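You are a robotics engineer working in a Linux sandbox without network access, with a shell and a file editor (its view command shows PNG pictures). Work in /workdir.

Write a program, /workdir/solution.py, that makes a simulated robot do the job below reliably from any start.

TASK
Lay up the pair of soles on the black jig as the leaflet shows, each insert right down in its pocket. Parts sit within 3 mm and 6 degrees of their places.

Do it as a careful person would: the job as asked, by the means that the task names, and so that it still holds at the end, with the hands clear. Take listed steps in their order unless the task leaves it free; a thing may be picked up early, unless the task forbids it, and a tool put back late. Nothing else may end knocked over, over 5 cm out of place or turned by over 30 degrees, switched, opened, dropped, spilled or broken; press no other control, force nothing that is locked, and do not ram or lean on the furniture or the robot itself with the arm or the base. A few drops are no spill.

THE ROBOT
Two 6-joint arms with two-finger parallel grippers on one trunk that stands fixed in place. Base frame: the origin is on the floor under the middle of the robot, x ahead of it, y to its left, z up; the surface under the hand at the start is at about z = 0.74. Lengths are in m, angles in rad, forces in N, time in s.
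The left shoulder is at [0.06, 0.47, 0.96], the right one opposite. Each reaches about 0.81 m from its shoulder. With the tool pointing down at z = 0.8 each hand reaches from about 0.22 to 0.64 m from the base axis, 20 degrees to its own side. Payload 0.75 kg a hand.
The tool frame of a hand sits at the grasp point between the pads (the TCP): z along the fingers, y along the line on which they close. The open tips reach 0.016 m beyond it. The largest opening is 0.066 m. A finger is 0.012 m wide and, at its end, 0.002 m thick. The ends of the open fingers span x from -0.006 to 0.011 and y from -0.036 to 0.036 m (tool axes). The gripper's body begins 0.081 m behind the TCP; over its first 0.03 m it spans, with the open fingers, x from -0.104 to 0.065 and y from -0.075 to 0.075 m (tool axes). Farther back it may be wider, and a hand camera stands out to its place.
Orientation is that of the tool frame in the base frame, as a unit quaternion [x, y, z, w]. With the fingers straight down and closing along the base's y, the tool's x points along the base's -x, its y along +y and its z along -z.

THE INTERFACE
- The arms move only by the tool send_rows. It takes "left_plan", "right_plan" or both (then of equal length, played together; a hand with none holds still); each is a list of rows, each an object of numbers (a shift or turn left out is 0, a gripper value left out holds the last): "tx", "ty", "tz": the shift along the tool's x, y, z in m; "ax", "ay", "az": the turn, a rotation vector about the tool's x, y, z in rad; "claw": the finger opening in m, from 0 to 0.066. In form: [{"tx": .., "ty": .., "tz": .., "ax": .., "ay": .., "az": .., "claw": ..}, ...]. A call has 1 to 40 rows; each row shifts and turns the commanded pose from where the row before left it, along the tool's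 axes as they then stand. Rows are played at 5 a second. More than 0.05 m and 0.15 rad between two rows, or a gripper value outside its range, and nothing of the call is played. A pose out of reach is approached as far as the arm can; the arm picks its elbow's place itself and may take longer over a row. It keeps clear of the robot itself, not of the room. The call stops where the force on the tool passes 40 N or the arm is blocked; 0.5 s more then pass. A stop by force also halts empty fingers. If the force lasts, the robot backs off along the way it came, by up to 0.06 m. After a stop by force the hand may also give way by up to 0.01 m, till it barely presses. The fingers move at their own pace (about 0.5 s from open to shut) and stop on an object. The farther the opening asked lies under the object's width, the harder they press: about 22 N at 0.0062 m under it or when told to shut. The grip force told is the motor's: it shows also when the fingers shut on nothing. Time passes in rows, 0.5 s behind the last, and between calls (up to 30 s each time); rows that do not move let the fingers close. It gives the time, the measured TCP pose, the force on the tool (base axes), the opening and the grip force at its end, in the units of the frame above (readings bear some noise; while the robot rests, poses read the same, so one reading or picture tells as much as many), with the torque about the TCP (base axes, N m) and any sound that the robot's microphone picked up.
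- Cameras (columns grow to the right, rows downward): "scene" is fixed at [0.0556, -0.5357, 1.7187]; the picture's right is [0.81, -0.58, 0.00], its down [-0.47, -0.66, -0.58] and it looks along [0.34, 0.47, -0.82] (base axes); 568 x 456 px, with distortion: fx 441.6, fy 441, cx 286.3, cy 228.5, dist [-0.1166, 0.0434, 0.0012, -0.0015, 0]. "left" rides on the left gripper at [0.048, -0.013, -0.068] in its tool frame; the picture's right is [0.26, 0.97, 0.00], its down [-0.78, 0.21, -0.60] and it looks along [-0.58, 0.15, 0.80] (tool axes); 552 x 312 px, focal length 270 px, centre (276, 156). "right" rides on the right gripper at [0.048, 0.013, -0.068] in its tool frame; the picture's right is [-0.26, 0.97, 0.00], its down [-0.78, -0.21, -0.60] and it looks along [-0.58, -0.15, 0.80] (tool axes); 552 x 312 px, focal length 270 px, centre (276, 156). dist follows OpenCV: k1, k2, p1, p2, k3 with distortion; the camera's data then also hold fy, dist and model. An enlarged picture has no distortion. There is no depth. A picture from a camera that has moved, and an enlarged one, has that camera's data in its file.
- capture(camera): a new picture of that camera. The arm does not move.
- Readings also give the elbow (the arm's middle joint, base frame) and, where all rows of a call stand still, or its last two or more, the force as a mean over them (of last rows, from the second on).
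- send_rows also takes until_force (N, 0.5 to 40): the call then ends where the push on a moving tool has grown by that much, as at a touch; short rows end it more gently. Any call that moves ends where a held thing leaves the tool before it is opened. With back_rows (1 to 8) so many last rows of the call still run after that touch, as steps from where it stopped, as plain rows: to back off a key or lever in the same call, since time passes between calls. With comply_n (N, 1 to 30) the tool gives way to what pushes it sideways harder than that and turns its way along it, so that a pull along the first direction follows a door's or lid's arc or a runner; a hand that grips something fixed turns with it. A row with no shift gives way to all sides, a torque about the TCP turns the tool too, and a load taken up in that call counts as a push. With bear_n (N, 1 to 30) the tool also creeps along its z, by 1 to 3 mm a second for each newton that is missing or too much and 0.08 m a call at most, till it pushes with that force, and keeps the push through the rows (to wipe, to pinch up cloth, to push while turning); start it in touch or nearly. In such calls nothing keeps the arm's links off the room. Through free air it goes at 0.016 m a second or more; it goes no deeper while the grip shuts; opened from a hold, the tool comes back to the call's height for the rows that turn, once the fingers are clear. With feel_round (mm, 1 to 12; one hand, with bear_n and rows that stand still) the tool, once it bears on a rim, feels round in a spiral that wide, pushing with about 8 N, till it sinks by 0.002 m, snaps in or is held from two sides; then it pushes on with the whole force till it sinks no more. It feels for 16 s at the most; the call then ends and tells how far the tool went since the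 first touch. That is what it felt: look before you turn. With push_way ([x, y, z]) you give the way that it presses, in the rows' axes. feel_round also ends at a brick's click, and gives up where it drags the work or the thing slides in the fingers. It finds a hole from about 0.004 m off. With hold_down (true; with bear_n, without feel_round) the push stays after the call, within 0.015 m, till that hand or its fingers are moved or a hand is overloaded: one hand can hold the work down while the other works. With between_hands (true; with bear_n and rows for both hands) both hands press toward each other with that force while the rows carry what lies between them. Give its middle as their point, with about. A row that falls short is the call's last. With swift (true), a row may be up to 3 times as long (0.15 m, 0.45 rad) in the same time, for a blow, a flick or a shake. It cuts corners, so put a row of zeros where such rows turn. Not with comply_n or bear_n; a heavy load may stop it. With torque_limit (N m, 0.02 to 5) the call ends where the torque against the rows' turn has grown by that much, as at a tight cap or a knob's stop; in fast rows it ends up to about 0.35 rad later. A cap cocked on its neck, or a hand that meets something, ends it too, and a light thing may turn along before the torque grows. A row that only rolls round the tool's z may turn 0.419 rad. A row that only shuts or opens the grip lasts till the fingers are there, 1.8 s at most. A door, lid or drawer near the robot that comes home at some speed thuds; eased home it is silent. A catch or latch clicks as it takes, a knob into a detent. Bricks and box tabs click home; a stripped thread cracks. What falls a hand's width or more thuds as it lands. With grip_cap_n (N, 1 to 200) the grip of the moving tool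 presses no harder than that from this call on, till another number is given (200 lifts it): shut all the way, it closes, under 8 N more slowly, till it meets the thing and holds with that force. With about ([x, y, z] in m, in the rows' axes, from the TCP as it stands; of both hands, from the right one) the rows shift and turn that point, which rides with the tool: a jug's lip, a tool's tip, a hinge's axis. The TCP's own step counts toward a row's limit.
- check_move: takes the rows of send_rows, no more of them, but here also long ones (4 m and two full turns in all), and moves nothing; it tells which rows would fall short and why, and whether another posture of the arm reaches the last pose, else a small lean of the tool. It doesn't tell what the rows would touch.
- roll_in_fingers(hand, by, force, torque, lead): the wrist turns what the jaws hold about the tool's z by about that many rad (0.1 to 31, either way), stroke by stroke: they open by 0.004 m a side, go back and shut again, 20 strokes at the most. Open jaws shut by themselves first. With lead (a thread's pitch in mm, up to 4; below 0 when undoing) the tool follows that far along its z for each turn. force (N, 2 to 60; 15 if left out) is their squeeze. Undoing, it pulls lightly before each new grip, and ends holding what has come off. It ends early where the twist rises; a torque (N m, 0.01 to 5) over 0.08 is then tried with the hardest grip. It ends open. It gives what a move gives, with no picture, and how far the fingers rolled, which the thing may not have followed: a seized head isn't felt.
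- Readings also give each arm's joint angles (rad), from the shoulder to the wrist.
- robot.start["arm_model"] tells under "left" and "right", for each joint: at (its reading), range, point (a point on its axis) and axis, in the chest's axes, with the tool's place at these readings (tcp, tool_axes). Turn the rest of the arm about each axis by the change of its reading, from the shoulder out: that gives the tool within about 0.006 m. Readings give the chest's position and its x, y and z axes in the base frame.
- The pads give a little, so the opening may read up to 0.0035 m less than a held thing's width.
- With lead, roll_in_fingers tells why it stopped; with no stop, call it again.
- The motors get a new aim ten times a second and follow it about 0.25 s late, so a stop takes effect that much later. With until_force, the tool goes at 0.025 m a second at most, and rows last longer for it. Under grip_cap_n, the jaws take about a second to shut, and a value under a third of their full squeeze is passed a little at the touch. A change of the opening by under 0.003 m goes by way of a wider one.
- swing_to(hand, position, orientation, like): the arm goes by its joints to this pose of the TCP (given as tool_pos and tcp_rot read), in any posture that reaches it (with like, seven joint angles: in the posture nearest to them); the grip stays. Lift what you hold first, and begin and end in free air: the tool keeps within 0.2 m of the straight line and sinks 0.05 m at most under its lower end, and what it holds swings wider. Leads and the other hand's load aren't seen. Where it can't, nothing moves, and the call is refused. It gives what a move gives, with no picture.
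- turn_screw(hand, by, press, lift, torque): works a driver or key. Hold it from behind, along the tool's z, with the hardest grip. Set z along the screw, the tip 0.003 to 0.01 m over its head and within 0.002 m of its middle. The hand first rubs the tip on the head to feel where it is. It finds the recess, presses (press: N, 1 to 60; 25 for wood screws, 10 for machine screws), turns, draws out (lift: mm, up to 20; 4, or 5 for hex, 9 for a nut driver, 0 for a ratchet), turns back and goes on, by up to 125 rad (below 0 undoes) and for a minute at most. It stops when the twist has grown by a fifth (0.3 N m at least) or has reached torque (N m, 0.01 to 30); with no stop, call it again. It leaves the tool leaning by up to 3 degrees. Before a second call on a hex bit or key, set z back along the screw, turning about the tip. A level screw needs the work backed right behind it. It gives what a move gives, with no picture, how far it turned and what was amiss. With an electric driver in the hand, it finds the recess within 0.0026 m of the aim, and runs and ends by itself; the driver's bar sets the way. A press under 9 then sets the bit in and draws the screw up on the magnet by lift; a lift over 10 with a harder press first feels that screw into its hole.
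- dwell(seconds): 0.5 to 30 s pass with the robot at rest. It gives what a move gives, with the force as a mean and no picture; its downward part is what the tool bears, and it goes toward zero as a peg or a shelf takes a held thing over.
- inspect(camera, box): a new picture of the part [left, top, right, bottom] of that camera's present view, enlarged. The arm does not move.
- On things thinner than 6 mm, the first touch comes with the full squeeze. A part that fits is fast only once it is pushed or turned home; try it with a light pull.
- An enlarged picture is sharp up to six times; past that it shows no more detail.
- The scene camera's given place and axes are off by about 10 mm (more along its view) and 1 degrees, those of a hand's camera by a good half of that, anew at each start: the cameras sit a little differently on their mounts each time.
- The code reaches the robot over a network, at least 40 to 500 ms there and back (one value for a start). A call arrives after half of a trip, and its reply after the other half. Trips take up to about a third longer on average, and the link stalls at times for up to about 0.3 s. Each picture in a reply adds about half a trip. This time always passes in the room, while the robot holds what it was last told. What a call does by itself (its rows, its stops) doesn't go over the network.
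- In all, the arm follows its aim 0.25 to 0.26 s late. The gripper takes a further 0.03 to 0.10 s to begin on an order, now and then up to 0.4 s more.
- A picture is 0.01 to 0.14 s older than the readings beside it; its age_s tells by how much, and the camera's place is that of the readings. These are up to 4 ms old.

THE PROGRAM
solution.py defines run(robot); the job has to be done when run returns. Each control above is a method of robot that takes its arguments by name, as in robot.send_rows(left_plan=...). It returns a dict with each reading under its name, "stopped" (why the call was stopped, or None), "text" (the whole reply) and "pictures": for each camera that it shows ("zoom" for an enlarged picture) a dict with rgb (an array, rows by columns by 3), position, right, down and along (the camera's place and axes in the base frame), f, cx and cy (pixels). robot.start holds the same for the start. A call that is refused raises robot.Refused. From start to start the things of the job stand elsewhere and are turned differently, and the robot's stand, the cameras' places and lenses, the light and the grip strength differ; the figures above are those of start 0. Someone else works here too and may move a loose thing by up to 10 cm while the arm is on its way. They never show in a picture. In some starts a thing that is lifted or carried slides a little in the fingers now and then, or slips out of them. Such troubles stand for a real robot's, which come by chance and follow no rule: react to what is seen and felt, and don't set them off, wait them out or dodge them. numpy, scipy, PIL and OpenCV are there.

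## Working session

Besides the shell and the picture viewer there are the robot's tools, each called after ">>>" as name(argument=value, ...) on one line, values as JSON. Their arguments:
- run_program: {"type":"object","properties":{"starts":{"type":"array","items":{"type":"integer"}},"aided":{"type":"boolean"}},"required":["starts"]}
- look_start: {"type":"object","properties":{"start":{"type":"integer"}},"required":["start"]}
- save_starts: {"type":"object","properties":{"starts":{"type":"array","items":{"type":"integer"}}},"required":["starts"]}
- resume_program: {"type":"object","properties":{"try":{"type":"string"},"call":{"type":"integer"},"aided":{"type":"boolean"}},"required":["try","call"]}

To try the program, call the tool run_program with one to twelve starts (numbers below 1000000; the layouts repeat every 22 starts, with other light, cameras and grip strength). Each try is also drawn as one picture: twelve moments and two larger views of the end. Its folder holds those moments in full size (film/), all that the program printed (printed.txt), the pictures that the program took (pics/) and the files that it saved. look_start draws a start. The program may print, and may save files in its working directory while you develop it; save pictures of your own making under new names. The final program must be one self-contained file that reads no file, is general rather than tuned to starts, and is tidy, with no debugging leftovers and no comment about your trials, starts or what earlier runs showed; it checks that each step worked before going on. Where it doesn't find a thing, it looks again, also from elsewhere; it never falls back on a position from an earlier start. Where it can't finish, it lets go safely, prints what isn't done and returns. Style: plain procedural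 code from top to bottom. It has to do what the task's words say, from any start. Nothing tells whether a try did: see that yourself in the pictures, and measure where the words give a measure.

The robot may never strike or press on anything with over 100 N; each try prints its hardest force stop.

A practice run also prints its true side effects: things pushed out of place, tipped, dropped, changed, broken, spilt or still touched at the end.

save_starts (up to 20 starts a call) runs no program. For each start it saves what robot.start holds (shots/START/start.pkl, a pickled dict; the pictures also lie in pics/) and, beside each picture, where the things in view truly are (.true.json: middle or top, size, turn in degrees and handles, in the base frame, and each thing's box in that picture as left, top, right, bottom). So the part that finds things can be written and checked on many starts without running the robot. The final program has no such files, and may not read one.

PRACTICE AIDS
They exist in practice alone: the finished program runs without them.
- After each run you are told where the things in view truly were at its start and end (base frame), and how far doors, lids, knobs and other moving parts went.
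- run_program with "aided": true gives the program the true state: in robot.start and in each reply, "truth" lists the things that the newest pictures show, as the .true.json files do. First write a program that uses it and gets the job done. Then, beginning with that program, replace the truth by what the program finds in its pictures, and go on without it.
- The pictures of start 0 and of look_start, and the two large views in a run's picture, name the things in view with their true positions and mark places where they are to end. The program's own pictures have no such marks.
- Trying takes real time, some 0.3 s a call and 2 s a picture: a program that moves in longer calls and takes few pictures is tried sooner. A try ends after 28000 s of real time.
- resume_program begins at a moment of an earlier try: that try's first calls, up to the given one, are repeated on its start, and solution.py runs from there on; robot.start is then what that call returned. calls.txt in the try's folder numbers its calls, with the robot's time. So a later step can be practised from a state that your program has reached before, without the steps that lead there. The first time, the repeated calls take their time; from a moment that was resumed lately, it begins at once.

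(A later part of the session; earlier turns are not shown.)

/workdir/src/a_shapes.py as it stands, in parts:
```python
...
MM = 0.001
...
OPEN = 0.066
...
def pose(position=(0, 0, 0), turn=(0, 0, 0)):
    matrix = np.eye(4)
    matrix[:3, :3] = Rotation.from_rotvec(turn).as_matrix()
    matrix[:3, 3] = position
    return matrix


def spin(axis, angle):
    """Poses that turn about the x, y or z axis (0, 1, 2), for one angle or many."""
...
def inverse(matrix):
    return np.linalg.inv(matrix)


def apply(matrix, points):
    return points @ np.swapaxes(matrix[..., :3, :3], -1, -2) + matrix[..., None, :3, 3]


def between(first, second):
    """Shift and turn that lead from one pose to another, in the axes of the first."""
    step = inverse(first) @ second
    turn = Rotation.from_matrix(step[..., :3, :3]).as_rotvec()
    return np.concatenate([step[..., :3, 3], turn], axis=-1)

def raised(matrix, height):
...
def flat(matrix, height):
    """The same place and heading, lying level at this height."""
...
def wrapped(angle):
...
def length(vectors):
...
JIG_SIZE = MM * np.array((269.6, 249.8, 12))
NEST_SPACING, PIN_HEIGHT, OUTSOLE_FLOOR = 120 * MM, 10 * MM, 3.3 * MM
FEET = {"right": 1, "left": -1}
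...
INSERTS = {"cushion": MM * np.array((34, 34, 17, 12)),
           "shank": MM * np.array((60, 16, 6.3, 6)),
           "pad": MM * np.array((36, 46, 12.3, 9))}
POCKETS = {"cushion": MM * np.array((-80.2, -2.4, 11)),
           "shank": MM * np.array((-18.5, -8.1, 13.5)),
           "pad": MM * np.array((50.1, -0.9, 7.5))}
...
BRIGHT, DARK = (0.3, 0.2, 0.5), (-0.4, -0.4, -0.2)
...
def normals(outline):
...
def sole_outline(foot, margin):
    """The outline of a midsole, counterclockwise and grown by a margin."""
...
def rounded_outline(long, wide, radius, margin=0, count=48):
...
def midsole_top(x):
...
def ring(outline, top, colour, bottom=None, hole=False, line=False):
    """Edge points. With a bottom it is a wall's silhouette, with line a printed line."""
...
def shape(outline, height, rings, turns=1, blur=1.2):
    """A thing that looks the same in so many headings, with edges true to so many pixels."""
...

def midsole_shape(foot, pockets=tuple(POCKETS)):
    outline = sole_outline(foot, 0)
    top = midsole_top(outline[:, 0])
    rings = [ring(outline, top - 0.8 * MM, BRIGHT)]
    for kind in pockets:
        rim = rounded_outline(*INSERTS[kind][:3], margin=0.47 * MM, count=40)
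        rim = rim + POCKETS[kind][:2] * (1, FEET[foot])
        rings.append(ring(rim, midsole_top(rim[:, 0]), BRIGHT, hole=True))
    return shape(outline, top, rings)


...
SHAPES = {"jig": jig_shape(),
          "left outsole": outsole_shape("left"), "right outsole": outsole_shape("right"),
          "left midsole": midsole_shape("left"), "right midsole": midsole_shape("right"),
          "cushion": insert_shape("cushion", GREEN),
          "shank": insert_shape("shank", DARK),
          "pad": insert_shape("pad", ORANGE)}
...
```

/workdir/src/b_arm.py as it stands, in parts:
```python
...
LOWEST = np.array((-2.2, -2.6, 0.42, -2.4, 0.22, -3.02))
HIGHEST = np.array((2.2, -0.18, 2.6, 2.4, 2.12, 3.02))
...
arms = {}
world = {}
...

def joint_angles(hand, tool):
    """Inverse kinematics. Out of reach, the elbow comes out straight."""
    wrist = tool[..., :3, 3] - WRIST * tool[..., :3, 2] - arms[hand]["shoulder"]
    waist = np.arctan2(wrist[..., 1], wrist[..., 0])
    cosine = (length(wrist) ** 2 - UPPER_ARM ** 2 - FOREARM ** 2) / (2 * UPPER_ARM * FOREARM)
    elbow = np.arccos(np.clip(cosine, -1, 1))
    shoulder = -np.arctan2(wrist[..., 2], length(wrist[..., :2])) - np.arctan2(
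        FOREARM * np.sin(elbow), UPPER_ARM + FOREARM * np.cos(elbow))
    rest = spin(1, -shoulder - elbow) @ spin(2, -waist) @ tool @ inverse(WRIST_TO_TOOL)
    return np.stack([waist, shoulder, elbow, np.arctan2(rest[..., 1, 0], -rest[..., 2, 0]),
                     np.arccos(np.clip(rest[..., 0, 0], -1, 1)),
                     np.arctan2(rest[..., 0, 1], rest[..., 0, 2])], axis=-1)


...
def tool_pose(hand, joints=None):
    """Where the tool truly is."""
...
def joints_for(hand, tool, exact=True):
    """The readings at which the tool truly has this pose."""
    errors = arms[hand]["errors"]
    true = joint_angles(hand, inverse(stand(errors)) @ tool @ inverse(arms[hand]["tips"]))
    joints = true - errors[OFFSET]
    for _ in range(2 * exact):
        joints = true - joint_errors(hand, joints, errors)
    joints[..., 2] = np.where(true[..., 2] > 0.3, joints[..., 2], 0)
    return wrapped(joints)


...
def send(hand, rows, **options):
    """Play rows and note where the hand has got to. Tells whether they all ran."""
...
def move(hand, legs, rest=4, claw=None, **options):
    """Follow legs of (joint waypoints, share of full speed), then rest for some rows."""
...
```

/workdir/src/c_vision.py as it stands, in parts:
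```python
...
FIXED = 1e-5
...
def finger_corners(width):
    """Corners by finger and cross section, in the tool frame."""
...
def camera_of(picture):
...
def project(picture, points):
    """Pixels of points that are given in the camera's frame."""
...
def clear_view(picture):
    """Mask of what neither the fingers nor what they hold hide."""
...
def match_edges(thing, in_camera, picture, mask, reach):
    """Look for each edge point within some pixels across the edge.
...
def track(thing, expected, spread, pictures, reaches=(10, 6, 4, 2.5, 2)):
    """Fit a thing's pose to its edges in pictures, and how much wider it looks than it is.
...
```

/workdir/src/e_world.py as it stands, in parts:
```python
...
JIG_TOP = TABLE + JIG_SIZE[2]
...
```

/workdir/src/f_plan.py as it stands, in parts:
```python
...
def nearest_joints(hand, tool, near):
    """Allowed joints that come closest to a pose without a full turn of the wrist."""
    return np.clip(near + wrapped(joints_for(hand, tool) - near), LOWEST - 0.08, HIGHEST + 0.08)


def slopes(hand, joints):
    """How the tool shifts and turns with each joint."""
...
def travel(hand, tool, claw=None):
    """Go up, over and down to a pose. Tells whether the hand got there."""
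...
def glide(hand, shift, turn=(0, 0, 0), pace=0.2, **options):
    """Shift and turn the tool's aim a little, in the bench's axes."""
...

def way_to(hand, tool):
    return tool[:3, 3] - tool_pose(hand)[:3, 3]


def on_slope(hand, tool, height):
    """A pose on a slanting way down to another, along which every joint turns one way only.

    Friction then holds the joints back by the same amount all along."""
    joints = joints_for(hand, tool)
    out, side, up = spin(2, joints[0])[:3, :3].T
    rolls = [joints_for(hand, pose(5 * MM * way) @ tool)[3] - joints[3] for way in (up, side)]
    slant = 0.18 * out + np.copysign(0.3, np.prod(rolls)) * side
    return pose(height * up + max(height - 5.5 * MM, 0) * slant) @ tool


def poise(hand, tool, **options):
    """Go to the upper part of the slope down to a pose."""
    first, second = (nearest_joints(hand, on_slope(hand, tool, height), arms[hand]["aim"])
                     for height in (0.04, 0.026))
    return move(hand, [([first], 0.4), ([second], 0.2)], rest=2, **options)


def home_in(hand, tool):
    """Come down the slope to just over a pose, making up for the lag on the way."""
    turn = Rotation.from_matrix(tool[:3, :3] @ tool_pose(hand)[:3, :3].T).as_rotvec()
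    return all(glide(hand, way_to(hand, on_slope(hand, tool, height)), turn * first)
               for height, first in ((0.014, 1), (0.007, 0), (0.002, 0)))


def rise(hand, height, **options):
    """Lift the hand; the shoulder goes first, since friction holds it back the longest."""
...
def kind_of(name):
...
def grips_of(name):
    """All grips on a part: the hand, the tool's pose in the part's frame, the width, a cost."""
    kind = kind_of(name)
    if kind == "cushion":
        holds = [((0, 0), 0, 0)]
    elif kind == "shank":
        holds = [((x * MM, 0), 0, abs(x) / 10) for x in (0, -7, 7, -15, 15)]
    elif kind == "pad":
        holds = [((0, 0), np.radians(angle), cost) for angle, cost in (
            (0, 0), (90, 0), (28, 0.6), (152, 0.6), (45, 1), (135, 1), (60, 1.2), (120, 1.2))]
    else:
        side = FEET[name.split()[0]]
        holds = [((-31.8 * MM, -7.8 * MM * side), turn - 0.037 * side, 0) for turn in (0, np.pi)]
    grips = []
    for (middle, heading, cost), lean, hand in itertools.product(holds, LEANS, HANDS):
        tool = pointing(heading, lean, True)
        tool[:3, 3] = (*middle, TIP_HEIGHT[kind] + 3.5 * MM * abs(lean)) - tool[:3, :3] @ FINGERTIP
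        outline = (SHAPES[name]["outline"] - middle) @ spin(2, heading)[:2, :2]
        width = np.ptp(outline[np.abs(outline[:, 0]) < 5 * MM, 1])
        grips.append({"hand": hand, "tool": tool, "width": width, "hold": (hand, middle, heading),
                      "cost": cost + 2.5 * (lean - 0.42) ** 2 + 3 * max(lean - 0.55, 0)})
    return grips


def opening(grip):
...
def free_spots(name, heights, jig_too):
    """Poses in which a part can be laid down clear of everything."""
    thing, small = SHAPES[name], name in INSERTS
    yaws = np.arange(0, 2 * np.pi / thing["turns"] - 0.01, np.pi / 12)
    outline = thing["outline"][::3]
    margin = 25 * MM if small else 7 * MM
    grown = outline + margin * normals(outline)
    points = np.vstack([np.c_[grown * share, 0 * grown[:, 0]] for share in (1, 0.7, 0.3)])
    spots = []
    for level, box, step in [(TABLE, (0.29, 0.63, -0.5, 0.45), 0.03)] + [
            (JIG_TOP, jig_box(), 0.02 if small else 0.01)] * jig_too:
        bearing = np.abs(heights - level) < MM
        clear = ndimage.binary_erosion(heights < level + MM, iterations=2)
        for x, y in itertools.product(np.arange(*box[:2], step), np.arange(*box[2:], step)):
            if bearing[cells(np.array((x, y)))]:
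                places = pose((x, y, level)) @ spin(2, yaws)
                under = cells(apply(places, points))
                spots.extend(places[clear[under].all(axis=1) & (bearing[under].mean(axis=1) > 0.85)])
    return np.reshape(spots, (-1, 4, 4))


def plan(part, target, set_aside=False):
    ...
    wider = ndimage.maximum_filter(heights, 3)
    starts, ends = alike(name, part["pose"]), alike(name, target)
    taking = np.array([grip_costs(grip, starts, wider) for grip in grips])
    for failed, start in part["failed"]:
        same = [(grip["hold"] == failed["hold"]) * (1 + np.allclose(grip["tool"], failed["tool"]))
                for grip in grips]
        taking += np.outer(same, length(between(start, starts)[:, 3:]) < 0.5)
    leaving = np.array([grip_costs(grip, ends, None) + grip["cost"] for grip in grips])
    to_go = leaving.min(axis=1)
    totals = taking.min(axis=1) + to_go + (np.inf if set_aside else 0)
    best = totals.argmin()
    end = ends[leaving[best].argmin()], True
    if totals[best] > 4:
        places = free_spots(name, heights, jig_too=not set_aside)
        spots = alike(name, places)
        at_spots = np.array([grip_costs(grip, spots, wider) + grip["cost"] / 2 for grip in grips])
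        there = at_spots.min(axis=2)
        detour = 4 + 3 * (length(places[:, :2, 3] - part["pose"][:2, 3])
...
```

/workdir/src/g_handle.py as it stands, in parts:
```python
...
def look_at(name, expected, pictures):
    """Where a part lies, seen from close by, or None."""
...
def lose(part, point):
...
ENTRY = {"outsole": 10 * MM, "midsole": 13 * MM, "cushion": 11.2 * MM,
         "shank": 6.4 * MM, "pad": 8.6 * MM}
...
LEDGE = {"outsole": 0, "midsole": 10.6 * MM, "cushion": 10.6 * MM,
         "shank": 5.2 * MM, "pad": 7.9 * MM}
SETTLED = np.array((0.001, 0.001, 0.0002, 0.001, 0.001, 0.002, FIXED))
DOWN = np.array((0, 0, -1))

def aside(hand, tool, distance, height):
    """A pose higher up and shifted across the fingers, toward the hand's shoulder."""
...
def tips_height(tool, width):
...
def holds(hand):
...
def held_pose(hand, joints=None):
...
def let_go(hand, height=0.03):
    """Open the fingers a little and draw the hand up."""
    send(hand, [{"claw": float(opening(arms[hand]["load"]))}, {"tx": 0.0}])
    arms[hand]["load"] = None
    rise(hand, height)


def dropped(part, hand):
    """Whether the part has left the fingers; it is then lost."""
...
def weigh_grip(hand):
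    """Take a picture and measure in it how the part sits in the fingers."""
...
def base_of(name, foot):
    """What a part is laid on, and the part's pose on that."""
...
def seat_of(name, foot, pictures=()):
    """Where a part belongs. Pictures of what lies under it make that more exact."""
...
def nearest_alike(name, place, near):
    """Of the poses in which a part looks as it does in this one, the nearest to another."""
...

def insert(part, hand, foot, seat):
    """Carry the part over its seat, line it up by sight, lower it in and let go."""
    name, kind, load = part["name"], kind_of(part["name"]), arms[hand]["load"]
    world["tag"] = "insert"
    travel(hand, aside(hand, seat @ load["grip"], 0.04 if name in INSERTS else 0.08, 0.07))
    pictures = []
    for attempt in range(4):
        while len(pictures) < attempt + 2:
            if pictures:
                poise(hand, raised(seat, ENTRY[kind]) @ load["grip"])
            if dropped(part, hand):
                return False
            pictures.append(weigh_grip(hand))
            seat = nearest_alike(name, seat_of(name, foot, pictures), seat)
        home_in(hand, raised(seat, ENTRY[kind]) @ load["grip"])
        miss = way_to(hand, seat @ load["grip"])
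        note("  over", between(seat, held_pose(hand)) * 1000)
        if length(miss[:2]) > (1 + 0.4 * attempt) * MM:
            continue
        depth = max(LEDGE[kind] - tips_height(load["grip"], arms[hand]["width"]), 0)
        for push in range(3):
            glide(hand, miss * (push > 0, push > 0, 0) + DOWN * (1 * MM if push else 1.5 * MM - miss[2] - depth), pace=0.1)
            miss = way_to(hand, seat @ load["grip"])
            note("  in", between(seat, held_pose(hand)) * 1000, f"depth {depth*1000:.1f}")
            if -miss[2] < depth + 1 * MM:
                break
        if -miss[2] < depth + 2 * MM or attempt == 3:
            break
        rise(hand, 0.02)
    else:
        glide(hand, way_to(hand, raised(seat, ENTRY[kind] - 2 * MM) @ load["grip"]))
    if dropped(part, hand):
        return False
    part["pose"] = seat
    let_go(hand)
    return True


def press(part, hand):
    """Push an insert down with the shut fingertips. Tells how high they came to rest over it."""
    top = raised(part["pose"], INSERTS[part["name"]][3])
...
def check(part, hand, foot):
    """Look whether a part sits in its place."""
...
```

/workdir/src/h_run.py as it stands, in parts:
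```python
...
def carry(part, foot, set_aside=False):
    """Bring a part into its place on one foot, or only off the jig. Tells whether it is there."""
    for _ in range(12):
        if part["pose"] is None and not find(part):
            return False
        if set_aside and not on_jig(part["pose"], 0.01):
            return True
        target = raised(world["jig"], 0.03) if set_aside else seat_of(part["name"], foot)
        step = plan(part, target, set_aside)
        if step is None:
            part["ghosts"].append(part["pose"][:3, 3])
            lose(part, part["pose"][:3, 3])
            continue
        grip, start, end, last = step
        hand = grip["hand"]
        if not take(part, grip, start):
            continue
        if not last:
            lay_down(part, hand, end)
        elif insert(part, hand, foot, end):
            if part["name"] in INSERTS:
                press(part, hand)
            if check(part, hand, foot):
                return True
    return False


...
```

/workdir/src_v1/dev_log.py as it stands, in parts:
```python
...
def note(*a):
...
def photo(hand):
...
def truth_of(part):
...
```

```bash
cd /workdir && cp -r src src_v2 && python - <<'EOF'
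import re
def sub(path, a, b, count=1):
    s=open(path).read()
    assert a in s, (path, a)
    open(path,'w').write(s.replace(a,b,count))
sub('src/a_shapes.py','120 * MM, 10 * MM, 3.3 * MM','120 * MM, 10 * MM, 3.9 * MM')
sub('src/a_shapes.py','''def midsole_shape(foot, pockets=tuple(POCKETS)):
    outline = sole_outline(foot, 0)
    top = midsole_top(outline[:, 0])
    rings = [ring(outline, top - 0.8 * MM, BRIGHT)]
    for kind in pockets:
        rim = rounded_outline(*INSERTS[kind][:3], margin=0.47 * MM, count=40)
        rim = rim + POCKETS[kind][:2] * (1, FEET[foot])
        rings.append(ring(rim, midsole_top(rim[:, 0]), BRIGHT, hole=True))
    return shape(outline, top, rings)
''','''def pocket_rim(kind, foot, colour, hole):
    rim = rounded_outline(*INSERTS[kind][:3], margin=0.47 * MM)
    rim = rim + POCKETS[kind][:2] * (1, FEET[foot])
    return ring(rim, midsole_top(rim[:, 0]), colour, hole=hole)


def midsole_shape(foot, pockets=tuple(POCKETS)):
    outline = sole_outline(foot, 0)
    top = midsole_top(outline[:, 0])
    rims = [pocket_rim(kind, foot, BRIGHT, hole=True) for kind in pockets]
    return shape(outline, top, [ring(outline, top - 0.8 * MM, BRIGHT)] + rims)
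''')
sub('src/b_arm.py','''def joint_angles(hand, tool):
    """Inverse kinematics. Out of reach, the elbow comes out straight."""''','''def joint_angles(hand, tool, least_bend=0):
    """Inverse kinematics. Out of reach, the elbow comes out at its least bend."""''')
sub('src/b_arm.py','np.clip(cosine, -1, 1))','np.clip(cosine, -1, np.cos(least_bend)))')
sub('src/b_arm.py','''inverse(arms[hand]["tips"]))''','''inverse(arms[hand]["tips"]), 0.25)''')
sub('src/b_arm.py','''    joints[..., 2] = np.where(true[..., 2] > 0.3, joints[..., 2], 0)\n''','')
sub('src/f_plan.py','''    return np.clip(near + wrapped(joints_for(hand, tool) - near), LOWEST - 0.08, HIGHEST + 0.08)''',
'''    slack = np.array((0.08, 0.08, 0.3, 0.08, 0.08, 0.08))
    return np.clip(near + wrapped(joints_for(hand, tool) - near), LOWEST - slack, HIGHEST + slack)''')
sub('src/f_plan.py','''def way_to(hand, tool):''','''def flick(hand, shift):
    """Shift the fingertips a little by the wrist, which friction holds back least."""
    arm, used, step = arms[hand], [1, 3, 4, 5], np.zeros(6)
    shifts, turns = slopes(hand, arm["joints"])
    step[used] = np.linalg.lstsq(np.vstack([shifts, turns[2]])[:, used], (*shift, 0), rcond=0.01)[0]
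    return move(hand, [([arm["aim"] + step], 0.1)], rest=1)


def way_to(hand, tool):''')
sub('src/f_plan.py','slant = 0.18 * out + np','slant = 0.36 * np.sin(joints[2] / 2) * out + np')
sub('src/f_plan.py','for height in (0.04, 0.026))\n    return move(hand, [([first], 0.4), ([second], 0.2)]','for height in (0.055, 0.026))\n    return move(hand, [([first], 0.5), ([second], 0.2)]')
sub('src/f_plan.py','''    return all(glide(hand, way_to(hand, on_slope(hand, tool, height)), turn * first)
               for height, first in ((0.014, 1), (0.007, 0), (0.002, 0)))
''','''    for step, goal in enumerate(MM * np.array((14, 7, 2, 2, 2))):
        height = -way_to(hand, tool)[2]
        if step > 2 and height < 4.5 * MM:
            break
        goal = max(goal, height / 2 - 2 * MM)
        if not glide(hand, way_to(hand, on_slope(hand, tool, goal)), turn * (step == 0)):
            return False
    return True
''')
sub('src/f_plan.py','''        holds = [((x * MM, 0), 0, abs(x) / 10) for x in (0, -7, 7, -15, 15)]
''','''        holds = [((x * MM, 0), 0, abs(x) / 10) for x in (0, -7, 7, -15, 15)]
        holds.append(((0, 0), np.pi / 2, 3))
''')
sub('src/f_plan.py','for share in (1, 0.7, 0.3)])','for share in (1, 0.8, 0.6, 0.4, 0.15)])')
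sub('src/f_plan.py','outline = thing["outline"][::3]\n    margin = 25','outline = thing["outline"][::2]\n    margin = 25')
sub('src/f_plan.py','''    to_go = leaving.min(axis=1)
''','''    leaving[[grip["width"] > 0.058 for grip in grips]] = np.inf
    to_go = leaving.min(axis=1)
''')

s=open('src/g_handle.py').read()
head=s[:s.index('def insert(part, hand, foot, seat):')]
head=head.replace('''    send(hand, [{"claw": float(opening(arms[hand]["load"]))}, {"tx": 0.0}])
''','''    send(hand, [{"claw": min(arms[hand]["width"] + 7 * MM, OPEN)}, {"tx": 0.0}])
''')
head=head.replace('''SETTLED = np.array((0.001, 0.001, 0.0002, 0.001, 0.001, 0.002, FIXED))''','''SETTLED = np.array((0.001, 0.001, FIXED, FIXED, FIXED, 0.005, FIXED))''')
tail='''def insert(part, hand, foot, seat):
    """Carry the part over its seat, line it up by sight, lower it in and let go."""
    name, kind, load = part["name"], kind_of(part["name"]), arms[hand]["load"]
    world["tag"] = "insert"
    travel(hand, aside(hand, seat @ load["grip"], 0.04 if name in INSERTS else 0.08, 0.07))
    if dropped(part, hand):
        return False
    pictures = [weigh_grip(hand)]
    for tolerance in MM * np.array((0.7, 0.8, 0.9, 1.1, 1.4, np.inf)):
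        poise(hand, raised(seat, ENTRY[kind]) @ load["grip"])
        if dropped(part, hand):
            return False
        pictures = [pictures[0], weigh_grip(hand)]
        seat = spoil(name, foot, nearest_alike(name, seat_of(name, foot, pictures), seat))
        home_in(hand, raised(seat, ENTRY[kind]) @ load["grip"])
        note("  over", between(seat, held_pose(hand)) * 1000)
        if length(between(seat, held_pose(hand))[:2]) < tolerance:
            break
        rise(hand, 0.02)
    depth = max(LEDGE[kind] - tips_height(load["grip"], arms[hand]["width"]), 0)
    for longest in (0.025, 0.004):
        height = held_pose(hand)[2, 3] - seat[2, 3] - depth
        if height > 1 * MM and holds(hand):
            glide(hand, DOWN * min(height + 1 * MM, longest), pace=0.1)
            note("  in", between(seat, held_pose(hand)) * 1000, f"depth {depth*1000:.1f}")
    if dropped(part, hand):
        return False
    part["pose"] = nearest_alike(name, seat_of(name, foot), seat)
    let_go(hand)
    return True


# ---------------------------------------------------------------- seating parts

def pressing_point(name, foot):
    """Where on a part's top the fingertips press it down."""
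    if name in INSERTS:
        return np.array((0, 0, INSERTS[name][3]))
    if kind_of(name) == "outsole":
        return np.array((-0.032, -0.008 * FEET[foot], OUTSOLE_FLOOR))
    return np.array((-0.032, 0.008 * FEET[foot], midsole_top(-0.032)))


def press(hand, tool, point, drag=None):
    """Press on a point with the shut fingertips, and drag it if a way is given.

    Tells how high over the point the fingertips came to rest."""
    tips = apply(tool, finger_corners(0)[:, 0]).reshape(-1, 3)
    tool = pose(point - tips[tips[:, 2] < tips[:, 2].min() + 1.5 * MM].mean(axis=0)) @ tool
    poise(hand, tool, claw=0)
    for height in (0.014, 0.007):
        glide(hand, way_to(hand, on_slope(hand, tool, height)))
    glide(hand, way_to(hand, raised(tool, -0.005)), pace=0.1)
    if way_to(hand, tool)[2] < -PROUD:
        glide(hand, DOWN * 0.003, pace=0.1)
    touch = tool_pose(hand)
    note("  pressed", -way_to(hand, tool) * 1000, world["reply"][hand + "_ft_force"])
    for _ in range(0 if drag is None else 7):
        flick(hand, 2.5 * MM * drag / length(drag) + 0.4 * MM * DOWN)
        note("    dragged", -way_to(hand, touch) * 1000, "of", drag * 1000, world["reply"][hand + "_ft_force"])
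        if -way_to(hand, touch) @ drag > drag @ drag or way_to(hand, touch)[2] > 2 * PROUD:
            break
    height = -way_to(hand, tool)[2]
    rise(hand, 0.03)
    return height


def overhang(name, foot, pictures):
    """How far an insert stands out over each point of its pocket's rim; not a number if unseen."""
    rim, layers = pocket_rim(name, foot, SHAPES[name]["colour"][0], hole=False), []
    outward = np.cross(rim["along"], (0, 0, 1))
    for picture in pictures:
        seat_of(name, foot, [picture])
        in_camera = inverse(camera_of(picture)) @ base_of(name, foot)[0]["pose"]
        points, pixels, across, _, found = match_edges(
            rim, in_camera, picture, clear_view(picture), 16)
        here, beyond = (project(picture, apply(in_camera, points + k * outward)) for k in (0, MM))
        out = MM * np.sum((pixels - here) * across, axis=1) / np.sum((beyond - here) * across, axis=1)
        layers.append(np.ma.masked_array(out, ~found))
    return np.ma.mean(np.ma.stack(layers), axis=0).filled(np.nan)


def settle(part, hand, foot):
    """Press a part home and look at it. Where it rides on a rim or a pin, drag it off that.

    Tells whether it sits in its place."""
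    name, tool = part["name"], tool_pose(hand)
    outline, middle = SHAPES[name]["outline"], pressing_point(name, foot)
    for attempt in range(6):
        seat, pictures = seat_of(name, foot), []
        proud = press(hand, tool, apply(seat, middle[None])[0])
        world["tag"] = "check"
        for side in (0.03, -0.03):
            goal = aside(hand, tool, side, 0.02 if name in INSERTS else 0.08)
            move(hand, [([nearest_joints(hand, goal, arms[hand]["aim"])], 0.6)], rest=2, claw=OPEN)
            pictures.append(photo(hand))
        if name in INSERTS:
            out = overhang(name, foot, pictures)
            near = np.mean(np.isfinite(out)) > 0.6
            out = ndimage.median_filter(np.nan_to_num(out, nan=-MM), 5, mode="wrap")
            seen, most, point = seat, 1 * MM, np.r_[0.65 * outline[out.argmax()], middle[2]]
        else:
            seen = look_at(name, seat, pictures)
            if seen is None:
                break
            rim = np.c_[outline, SHAPES[name]["height"]]
            off = apply(seen, rim) - apply(seat, rim)
            near, out, most, point = length(off[:, :2]).max() < 6 * MM, off[:, 2], 3.5 * MM, middle
        note("  CHECK", name, foot, f"near {near} out {out.max()*1000:.1f} at {outline[out.argmax()]*1000} mean {out.mean()*1000:.1f} proud {proud*1000:.1f}", truth_of(part))
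        if not near or proud < -2 * PROUD:
            break
        if proud < PROUD and out.max() < most:
            if name not in INSERTS:
                part["pose"] = track(SHAPES[name], seat, 2 * SETTLED, pictures, (8, 5, 3, 2))["pose"]
            return True
        way = seat[:3, :2] @ -normals(outline)[out.argmax()]
        press(hand, tool, apply(seat, point[None])[0] + (0, 0, max(proud, 0)),
              way * (np.clip(out.max(), 2 * MM, 4 * MM) + 1.5 * MM))
    part["pose"] = look_at(name, part["pose"], pictures)
    if part["pose"] is None:
        lose(part, seat[:3, 3])
    return False
'''
head=head.replace('DOWN = np.array((0, 0, -1))','PROUD = 1.4 * MM\nDOWN = np.array((0, 0, -1))')
open('src/g_handle.py','w').write(head+tail)
sub('src/h_run.py','''        elif insert(part, hand, foot, end):
            if part["name"] in INSERTS:
                press(part, hand)
            if check(part, hand, foot):
                return True
''','''        elif insert(part, hand, foot, end) and settle(part, hand, foot):
            return True
''')
EOF
cat >> src/dev_log.py <<'EOF'
SPOIL = {}
def spoil(name, foot, seat):
    d = SPOIL.get((name.split()[-1], foot))
    return seat if d is None else pose(np.r_[d[:2], 0] * MM) @ seat @ spin(2, d[2])
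EOF
cat > src/x8.py <<'EOF'
RESUME = '/workdir/runs/017_start0/state286.pkl'
SPOIL = {("cushion","right"):(2.5,0,0),("cushion","left"):(-1.5,2,0),("shank","right"):(0,2.5,0),("shank","left"):(-2.5,0,0),("pad","right"):(0,-2.5,0),("pad","left"):(1.5,1,0.06)}
_restore = restore
def restore(robot, path):
    _restore(robot, path)
    for (kind, foot), part in world["laid"].items():
        if kind.endswith("sole"): part["pose"] = flat(part["pose"], JIG_TOP + OUTSOLE_FLOOR * (kind == "midsole"))
EOF
./mk.sh x8.py
```

```text
1596 ../solution.py
```

>>> resume_program(try="017_start0", call=286, aided=true)

```text
start 0: the program ran to its end; ended at 1303 s after 502 calls; force stops 0; side effects: none; picture: runs/021_start0/film.png
truly, at the start (base frame, m): left-foot outsole middle [0.561, 0.161, 0.749], turned -1.0 degrees; left-foot midsole middle [0.531, -0.276, 0.752], turned -165.0 degrees; heel cushion middle [0.321, 0.274, 0.746], turned -67.0 degrees; arch shank middle [0.49, -0.068, 0.755], turned 89.0 degrees; forefoot pad middle [0.372, -0.249, 0.744], turned -166.0 degrees; right-foot outsole middle [0.518, 0.391, 0.749], turned -86.0 degrees; right-foot midsole middle [0.571, -0.419, 0.752], turned 7.0 degrees; heel cushion middle [0.359, 0.118, 0.746], turned 68.0 degrees; arch shank middle [0.272, 0.129, 0.743], turned 101.0 degrees; forefoot pad middle [0.282, -0.259, 0.744], turned -33.0 degrees; shank rest middle [0.298, 0.01, 0.745], turned -90.0 degrees
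truly, at the end (base frame, m): left-foot outsole middle [0.481, 0.011, 0.761], turned 1.0 degrees; left-foot midsole middle [0.481, 0.011, 0.768], turned 1.0 degrees; heel cushion middle [0.402, 0.011, 0.773], turned -140.0 degrees; arch shank middle [0.463, -0.117, 0.773], turned -1.0 degrees; forefoot pad middle [0.532, 0.011, 0.768], turned -1.0 degrees; right-foot outsole middle [0.482, -0.11, 0.761], turned 0.0 degrees; right-foot midsole middle [0.482, -0.109, 0.768], turned 0.0 degrees; heel cushion middle [0.403, -0.11, 0.773], turned 19.0 degrees; arch shank middle [0.463, 0.017, 0.773], turned 1.0 degrees; forefoot pad middle [0.533, -0.109, 0.768], turned 180.0 degrees; shank rest middle [0.298, -0.11, 0.745], turned -90.0 degrees; shank rest middle [0.298, 0.01, 0.745], turned -90.0 degrees
```

```bash
cd /workdir; grep -v "held fit\|seat fit\|look " runs/021_start0/notes.txt | cut -c1-220 | sed "s/'foot_top_z'.*//" | head -170
```

```text
520.8 CHECKPOINT 286 right cushion
520.8 plan cushion right cost 0.0 take 0.0 lean 0.52 True [ 0.4019 -0.1127  0.7669] -0.01
533.9   gripped [-0.6393 -1.4286 -2.2796] [-2.1603 -0.021  -2.1942] width 32.5 of 34.0
546.1   over [ 0.4987 -0.0108 12.4671  0.5102 -0.6508  1.1577]
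547.5   in [ 1.128   0.3348  8.5842 -0.208  -5.2196  2.722 ] depth 7.5
548.7   in [ 1.9483  0.7929  8.4186  3.1417 -7.9937  5.5786] depth 7.5
559.6   pressed [ 0.1561  0.789  -0.0552] [-4.8, -6.3, 11.0]
564.8   CHECK cushion right near True out -0.1 at [13.4866 10.3486] mean -0.9 proud -0.1 {'centre': [0.402, -0.11, 0.773], 'yaw': 18.0, 'tilt': 0, 
564.8 CHECKPOINT 317 left cushion
564.8 plan cushion left cost 0.0 take 0.0 lean 0.42 True [0.4032 0.0134 0.7669] -0.01
582.6   gripped [ 0.4803  1.2621 -0.9355] [ 1.0535  1.4474 -0.8475] width 31.9 of 34.0
595.3   over [-0.8038 -1.5265 14.4517 -7.5225 -3.2977 -0.8212]
605.0   over [ -1.4265  -2.5231  14.4803 -12.2097  -7.2348  -8.1642]
613.7   over [-0.8678 -0.8419 14.7134 -0.9    -7.5787 -3.6051]
622.1   over [ -1.125   -1.067   14.6325 -11.0695  -5.3557  -3.7825]
630.5   over [-0.6399 -1.4288 14.4901 -1.3347 -7.5782 -1.6408]
639.0   over [  0.5627  -1.5114  15.3111 -11.9042  -5.144    0.2305]
640.6   in [  2.6208  -2.215   12.9093 -14.6887 -16.875    1.2306] depth 6.3
641.8   in [  4.9496  -2.6201  11.1971 -18.3111 -22.3886  -1.7883] depth 6.3
652.9   pressed [ 2.0997 -2.4185  5.2439] [-3.9, 1.4, 17.8]
658.3   CHECK cushion left near True out 1.9 at [17.  0.] mean -0.7 proud 5.2 {'centre': [0.406, 0.014, 0.778], 'yaw': -144.0, 'tilt': 12, 
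665.2   pressed [ 1.1091 -0.7888  0.4494] [-2.8, 4.7, 10.3]
666.4     dragged [-0.0446  0.1274 -0.0991] of [-3.4998  0.041   0.    ] [-6.1, 10.0, 7.6]
667.6     dragged [-0.2068  0.3426 -0.1231] of [-3.4998  0.041   0.    ] [-0.4, 4.0, 7.7]
668.8     dragged [-0.2789  0.8083 -0.1915] of [-3.4998  0.041   0.    ] [3.5, -3.7, 7.2]
670.0     dragged [-1.1482  1.4332 -0.1947] of [-3.4998  0.041   0.    ] [-0.1, 3.1, 6.8]
671.0     dragged [-2.4902  2.7161 -0.4159] of [-3.4998  0.041   0.    ] [5.2, -2.9, 5.4]
672.0     dragged [-3.1127  3.1194 -0.6309] of [-3.4998  0.041   0.    ] [5.9, -3.6, 5.9]
673.0     dragged [-5.065   4.0038 -0.5118] of [-3.4998  0.041   0.    ] [3.9, -0.7, 6.6]
682.9   pressed [ 0.4452 -0.5792  3.9972] [-11.6, 16.6, 19.8]
688.3   CHECK cushion left near True out 0.4 at [ 13.4866 -10.3486] mean -0.6 proud 4.0 {'centre': [0.404, 0.014, 0.778], 'yaw': -143.0, 'tilt': 11, 
696.4   pressed [ 1.4567 -2.0303  2.1982] [-2.6, 0.1, 15.3]
697.6     dragged [-0.023  -0.0142  0.1834] of [-2.7487  2.1667  0.    ] [-3.2, 6.7, 13.3]
698.8     dragged [-0.24    0.2249  0.1665] of [-2.7487  2.1667  0.    ] [-3.0, 5.2, 11.7]
700.0     dragged [-0.6138  0.5351  0.247 ] of [-2.7487  2.1667  0.    ] [1.4, -1.4, 10.1]
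701.3     dragged [-1.6189  1.6272  0.0915] of [-2.7487  2.1667  0.    ] [1.1, 2.9, 10.2]
702.5     dragged [-3.5356  3.4112 -0.5334] of [-2.7487  2.1667  0.    ] [0.4, 1.7, 10.1]
712.4   pressed [ 3.0546 -1.611   4.4651] [-1.4, -0.3, 15.2]
717.8   CHECK cushion left near True out -0.1 at [16.8541  2.2189] mean -0.6 proud 4.5 {'centre': [0.404, 0.014, 0.777], 'yaw': -143.0, 'tilt': 11, 
725.1   pressed [ 1.6716 -1.5724  0.6202] [1.6, -3.2, 11.3]
726.3     dragged [ 0.0332  0.0164 -0.1003] of [-3.4757 -0.4115  0.    ] [0.0, 1.6, 8.3]
727.5     dragged [-0.0554  0.2777 -0.0403] of [-3.4757 -0.4115  0.    ] [5.2, -7.9, 8.8]
728.7     dragged [-0.3401  0.5923 -0.02  ] of [-3.4757 -0.4115  0.    ] [0.4, 1.2, 8.4]
729.9     dragged [-0.7564  0.8404  0.0984] of [-3.4757 -0.4115  0.    ] [4.7, -3.7, 7.5]
731.2     dragged [-1.6724  1.2438 -0.0285] of [-3.4757 -0.4115  0.    ] [4.1, -4.4, 8.4]
732.2     dragged [-1.9847  1.5992 -0.2909] of [-3.4757 -0.4115  0.    ] [4.7, -0.3, 8.2]
733.3     dragged [-3.922   2.5485 -0.4914] of [-3.4757 -0.4115  0.    ] [3.5, -1.3, 7.4]
742.0   pressed [ 1.346  -1.1898  1.3366] [0.0, -1.0, 8.0]
747.1   CHECK cushion left near True out -0.1 at [ 4.3998 16.4205] mean -0.9 proud 1.3 {'centre': [0.402, 0.012, 0.774], 'yaw': -141.0, 'tilt': 3, 
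747.1 CHECKPOINT 445 right shank
747.1 plan shank right cost 0.0 take 0.0 lean 0.42 True [ 0.4635 -0.1181  0.7694] -0.02
767.9   gripped [-1.0181  1.9373 -0.069 ] [-1.3068  2.1349 -0.4744] width 15.2 of 16.0
784.5   over [-0.3166  0.0425  7.5319  0.6119  1.4995 -4.6178]
786.0   in [ 0.3758 -0.1199  4.6684 -2.6662 -0.6774  0.6233] depth 3.7
795.9   pressed [1.1589 0.1825 0.4133] [-2.3, -2.2, 12.3]
801.0   CHECK shank right near True out 0.1 at [4.1826 7.9997] mean 0.0 proud 0.4 {'centre': [0.463, -0.117, 0.773], 'yaw': -1.0, 'tilt': 0, 
801.0 CHECKPOINT 476 left shank
801.0 plan shank left cost 0.0 take 0.0 lean 0.42 True [0.4642 0.0156 0.7694] -0.01
819.6   gripped [-1.0798  1.5301  0.4348] [-0.6822  1.7213  0.4336] width 15.2 of 16.0
833.7   over [-0.1357 -0.0627  9.7915 -6.1059  0.6804  1.4253]
835.2   in [-0.207  -0.5041  7.0682  1.78   -7.241   0.7423] depth 2.6
836.4   in [  0.3215  -0.9213   6.9015   1.1717 -10.9873   2.5502] depth 2.6
847.5   pressed [ 1.5674 -1.8175  3.5349] [-9.3, 10.8, 16.3]
853.0   CHECK shank left near True out 0.2 at [10.524  -7.9997] mean 0.0 proud 3.5 {'centre': [0.463, 0.017, 0.773], 'yaw': 0.0, 'tilt': 0, 
860.0   pressed [ 0.8256 -1.6878  0.62  ] [-0.9, 0.4, 3.7]
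861.2     dragged [-0.1669  2.1792 -2.2196] of [ 0.0507  3.4996 -0.    ] [-1.4, 3.1, 2.5]
862.4     dragged [-0.3055  5.2575 -2.9627] of [ 0.0507  3.4996 -0.    ] [-6.2, 9.3, 1.9]
870.9   pressed [ 1.5858 -2.1243  0.9547] [1.2, -3.1, 7.4]
876.3   CHECK shank left near True out 0.3 at [13.4653 -7.9996] mean 0.1 proud 1.0 {'centre': [0.463, 0.017, 0.773], 'yaw': 0.0, 'tilt': 0, 
876.3 CHECKPOINT 525 right pad
876.3 plan pad right cost 0.0 take 0.0 lean 0.42 True [ 0.5324 -0.1114  0.7634] -0.01
898.9   gripped [-1.0317 -0.1115 -0.3265] [-0.8965  0.3019 -0.4195] width 44.6 of 46.0
916.4   over [-1.269   0.3476 11.9817 -2.8505  7.1711 -0.2302]
924.4   over [-0.6252  0.8773 12.052   3.5969 -7.5257 -3.1063]
932.5   over [-0.6783 -0.9989 10.1019 -2.8222 -1.0522 -3.796 ]
940.6   over [-0.9206  0.7758 11.0324  4.1415 -3.6079  3.1572]
949.1   over [-0.5508  0.6335 11.0246  5.6259 -5.6333  0.3543]
950.5   in [ 0.2085  1.1155  7.8647  6.1739 -9.8318  6.2901] depth 4.6
951.7   in [  0.7223   3.3043   6.1017   9.7593 -16.4383   6.817 ] depth 4.6
961.8   pressed [1.288  0.9182 0.4875] [-1.5, -1.8, 10.1]
967.0   CHECK pad right near True out 0.1 at [16.5868 16.4236] mean -0.7 proud 0.5 {'centre': [0.533, -0.109, 0.768], 'yaw': 180.0, 'tilt': 0, 
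967.0 CHECKPOINT 581 left pad
967.0 plan pad right cost 0.7 take 0.0 lean 0.52 True [0.5327 0.0076 0.7634] -0.01
983.0   gripped [-0.5938 -0.6214 -0.0629] [-0.4067 -0.8401 -0.1786] width 47.7 of 48.8
998.7   over [ 0.5271  0.3977 12.8377  1.0867 -6.5694  2.3078]
1000.4   in [  2.184    0.7347   7.11     6.5245 -12.1615   0.9028] depth 4.5
1001.5   in [  3.06     1.5169   6.8497  12.7052 -12.8672   2.2417] depth 4.5
1013.5   pressed [2.3397 1.9508 5.6859] [-1.4, -1.0, 12.1]
1018.9   CHECK pad left near True out 5.3 at [17.9989 -4.1836] mean -0.3 proud 5.7 {'centre': [0.537, 0.012, 0.774], 'yaw': 21.0, 'tilt': 20, 
1027.0   pressed [1.7236 4.3407 9.8634] [-4.7, -6.0, 3.6]
1028.2     dragged [-1.2649  1.1016 -0.6946] of [-5.4998  0.0462 -0.    ] [3.9, 3.8, 1.4]
1029.4     dragged [-4.69    1.2913 -2.118 ] of [-5.4998  0.0462 -0.    ] [5.9, 6.6, 0.3]
1030.6     dragged [-8.6937  0.9317 -4.1654] of [-5.4998  0.0462 -0.    ] [-8.9, -10.4, 0.1]
1039.8   pressed [1.6299 2.8685 6.3757] [-2.5, -2.9, 5.2]
1044.9   CHECK pad left near True out 5.2 at [17.9989 -4.1836] mean -0.0 proud 6.4 {'centre': [0.537, 0.012, 0.774], 'yaw': 21.0, 'tilt': 20, 
1053.2   pressed [1.6831 3.6736 6.225 ] [-0.6, -1.3, 4.3]
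1054.5     dragged [-2.3394  0.8202 -2.868 ] of [-5.4999  0.0274 -0.    ] [1.7, 1.8, 0.3]
1063.8   pressed [1.7893 0.8116 5.6946] [7.2, 9.9, 4.4]
1068.7   CHECK pad left near True out 5.6 at [17.9989 -4.1836] mean -0.1 proud 5.7 {'centre': [0.537, 0.013, 0.774], 'yaw': 22.0, 'tilt': 20, 
1077.0   pressed [2.2127 2.0248 2.9055] [3.2, 2.8, 5.3]
1078.2     dragged [-0.1084 -0.072  -0.1763] of [-5.4999  0.0237 -0.    ] [0.5, 0.1, 3.0]
1079.4     dragged [-1.6324 -0.8311 -0.1659] of [-5.4999  0.0237 -0.    ] [-8.4, -11.2, 4.9]
1080.7     dragged [-2.3221 -1.6255 -0.1719] of [-5.4999  0.0237 -0.    ] [-0.4, -1.9, 3.6]
1082.0     dragged [-4.558  -2.585  -0.3494] of [-5.4999  0.0237 -0.    ] [3.2, 1.0, 4.2]
1083.2     dragged [-4.7102 -2.7877 -0.6604] of [-5.4999  0.0237 -0.    ] [15.4, 14.5, 3.4]
1084.4     dragged [-7.9545 -4.0167 -1.4946] of [-5.4999  0.0237 -0.    ] [-4.3, -8.3, 3.7]
1093.8   pressed [1.4479 1.4768 6.1935] [12.5, 12.9, 2.7]
1098.8   CHECK pad left near True out 3.9 at [ 17.9985 -10.137 ] mean -0.4 proud 6.2 {'centre': [0.535, 0.012, 0.773], 'yaw': 15.0, 'tilt': 17, 
1106.7   pressed [0.6763 0.7151 6.6855] [-11.2, -11.7, 1.5]
1107.9     dragged [-0.4762  2.3131  2.9809] of [-5.3584  0.241  -0.    ] [-7.0, -8.3, 2.6]
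1109.1     dragged [-3.5461  4.3005  2.3542] of [-5.3584  0.241  -0.    ] [-1.7, -1.5, 1.6]
1110.3     dragged [-6.532   3.9157  1.4657] of [-5.3584  0.241  -0.    ] [-9.3, -10.4, 1.4]
1119.6   pressed [2.0713 2.1162 6.3946] [-14.3, -15.6, 6.2]
1124.6   CHECK pad left near True out 3.5 at [ 17.9985 -10.137 ] mean -0.5 proud 6.4 {'centre': [0.534, 0.012, 0.773], 'yaw': 15.0, 'tilt': 16, 
1132.7   pressed [2.7267 2.9229 8.8826] [2.5, 2.2, 3.3]
1133.9     dragged [-3.1401 -0.3374 -0.9592] of [-5.0088  0.2144 -0.    ] [-15.8, -18.0, 2.5]
1135.1     dragged [-5.3291  1.2389 -1.0838] of [-5.0088  0.2144 -0.    ] [-3.5, -4.7, 1.6]
1144.4   pressed [2.6974 2.9202 6.756 ] [1.8, 1.7, 4.2]
1149.6   CHECK pad left near True out 3.6 at [ 17.9985 -10.137 ] mean -0.5 proud 6.8 {'centre': [0.534, 0.012, 0.773], 'yaw': 15.0, 'tilt': 16, 
1157.8   pressed [2.214  3.1172 9.4353] [-3.0, -3.9, 2.7]
1159.0     dragged [-1.7524  0.2968 -1.109 ] of [-5.105   0.2211 -0.    ] [-3.9, -4.3, 1.9]
1160.2     dragged [-4.4399  0.526  -2.387 ] of [-5.105   0.2211 -0.    ] [-4.6, -4.8, 1.7]
1161.4     dragged [-6.7425  0.8021 -4.5969] of [-5.105   0.2211 -0.    ] [3.9, 4.3, -0.1]
1163.2 plan pad left cost 6.4 take 5.5 lean 0.61 True [0.5332 0.0098 0.7634] 3.14
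1195.3   gripped [ 0.341  -0.0317  0.9821] [4.8017 3.2117 5.1375] width 30.2 of 48.7
1195.3   NOT HELD 0.0302
1198.5 plan pad left cost 5.0 take 4.4 lean 0.52 True [0.5332 0.0098 0.7634] 3.14
1226.1   gripped [ 1.2421 -2.7124  1.8694] [8.86   3.704  7.0185] width 28.5 of 48.7
1226.1   NOT HELD 0.0285
1229.3 plan pad right cost 5.2 take 4.3 lean 0.61 True [0.5332 0.0098 0.7634] -0.0
1246.0   moved [  -0.7565   -0.0934    0.4655    0.        0.     -162.5355]
1246.0 plan pad left cost 3.2 take 2.5 lean 0.70 True [0.5332 0.0098 0.7634] -0.0
1267.0   gripped [-0.8297  0.045   1.4575] [-0.5879 -0.8693  1.1472] width 44.8 of 46.0
1279.2   over [ 0.42    0.2399 10.2644 -2.9184  1.4921 -0.0059]
1280.6   in [-1.1929 -1.4677  4.0281 -0.5368 -4.0746 -7.9423] depth 2.5
1281.8   in [-0.7938 -1.8026  3.9591 -0.63   -6.5563 -7.9948] depth 2.5
1291.8   pressed [0.5543 0.3932 0.7732] [-12.9, 17.3, 10.3]
1297.5   CHECK pad left near True out -0.0 at [  7.7141 -22.8336] mean -0.6 proud 0.8 {'centre': [0.532, 0.011, 0.768], 'yaw': -1.0, 'tilt': 0, 
```

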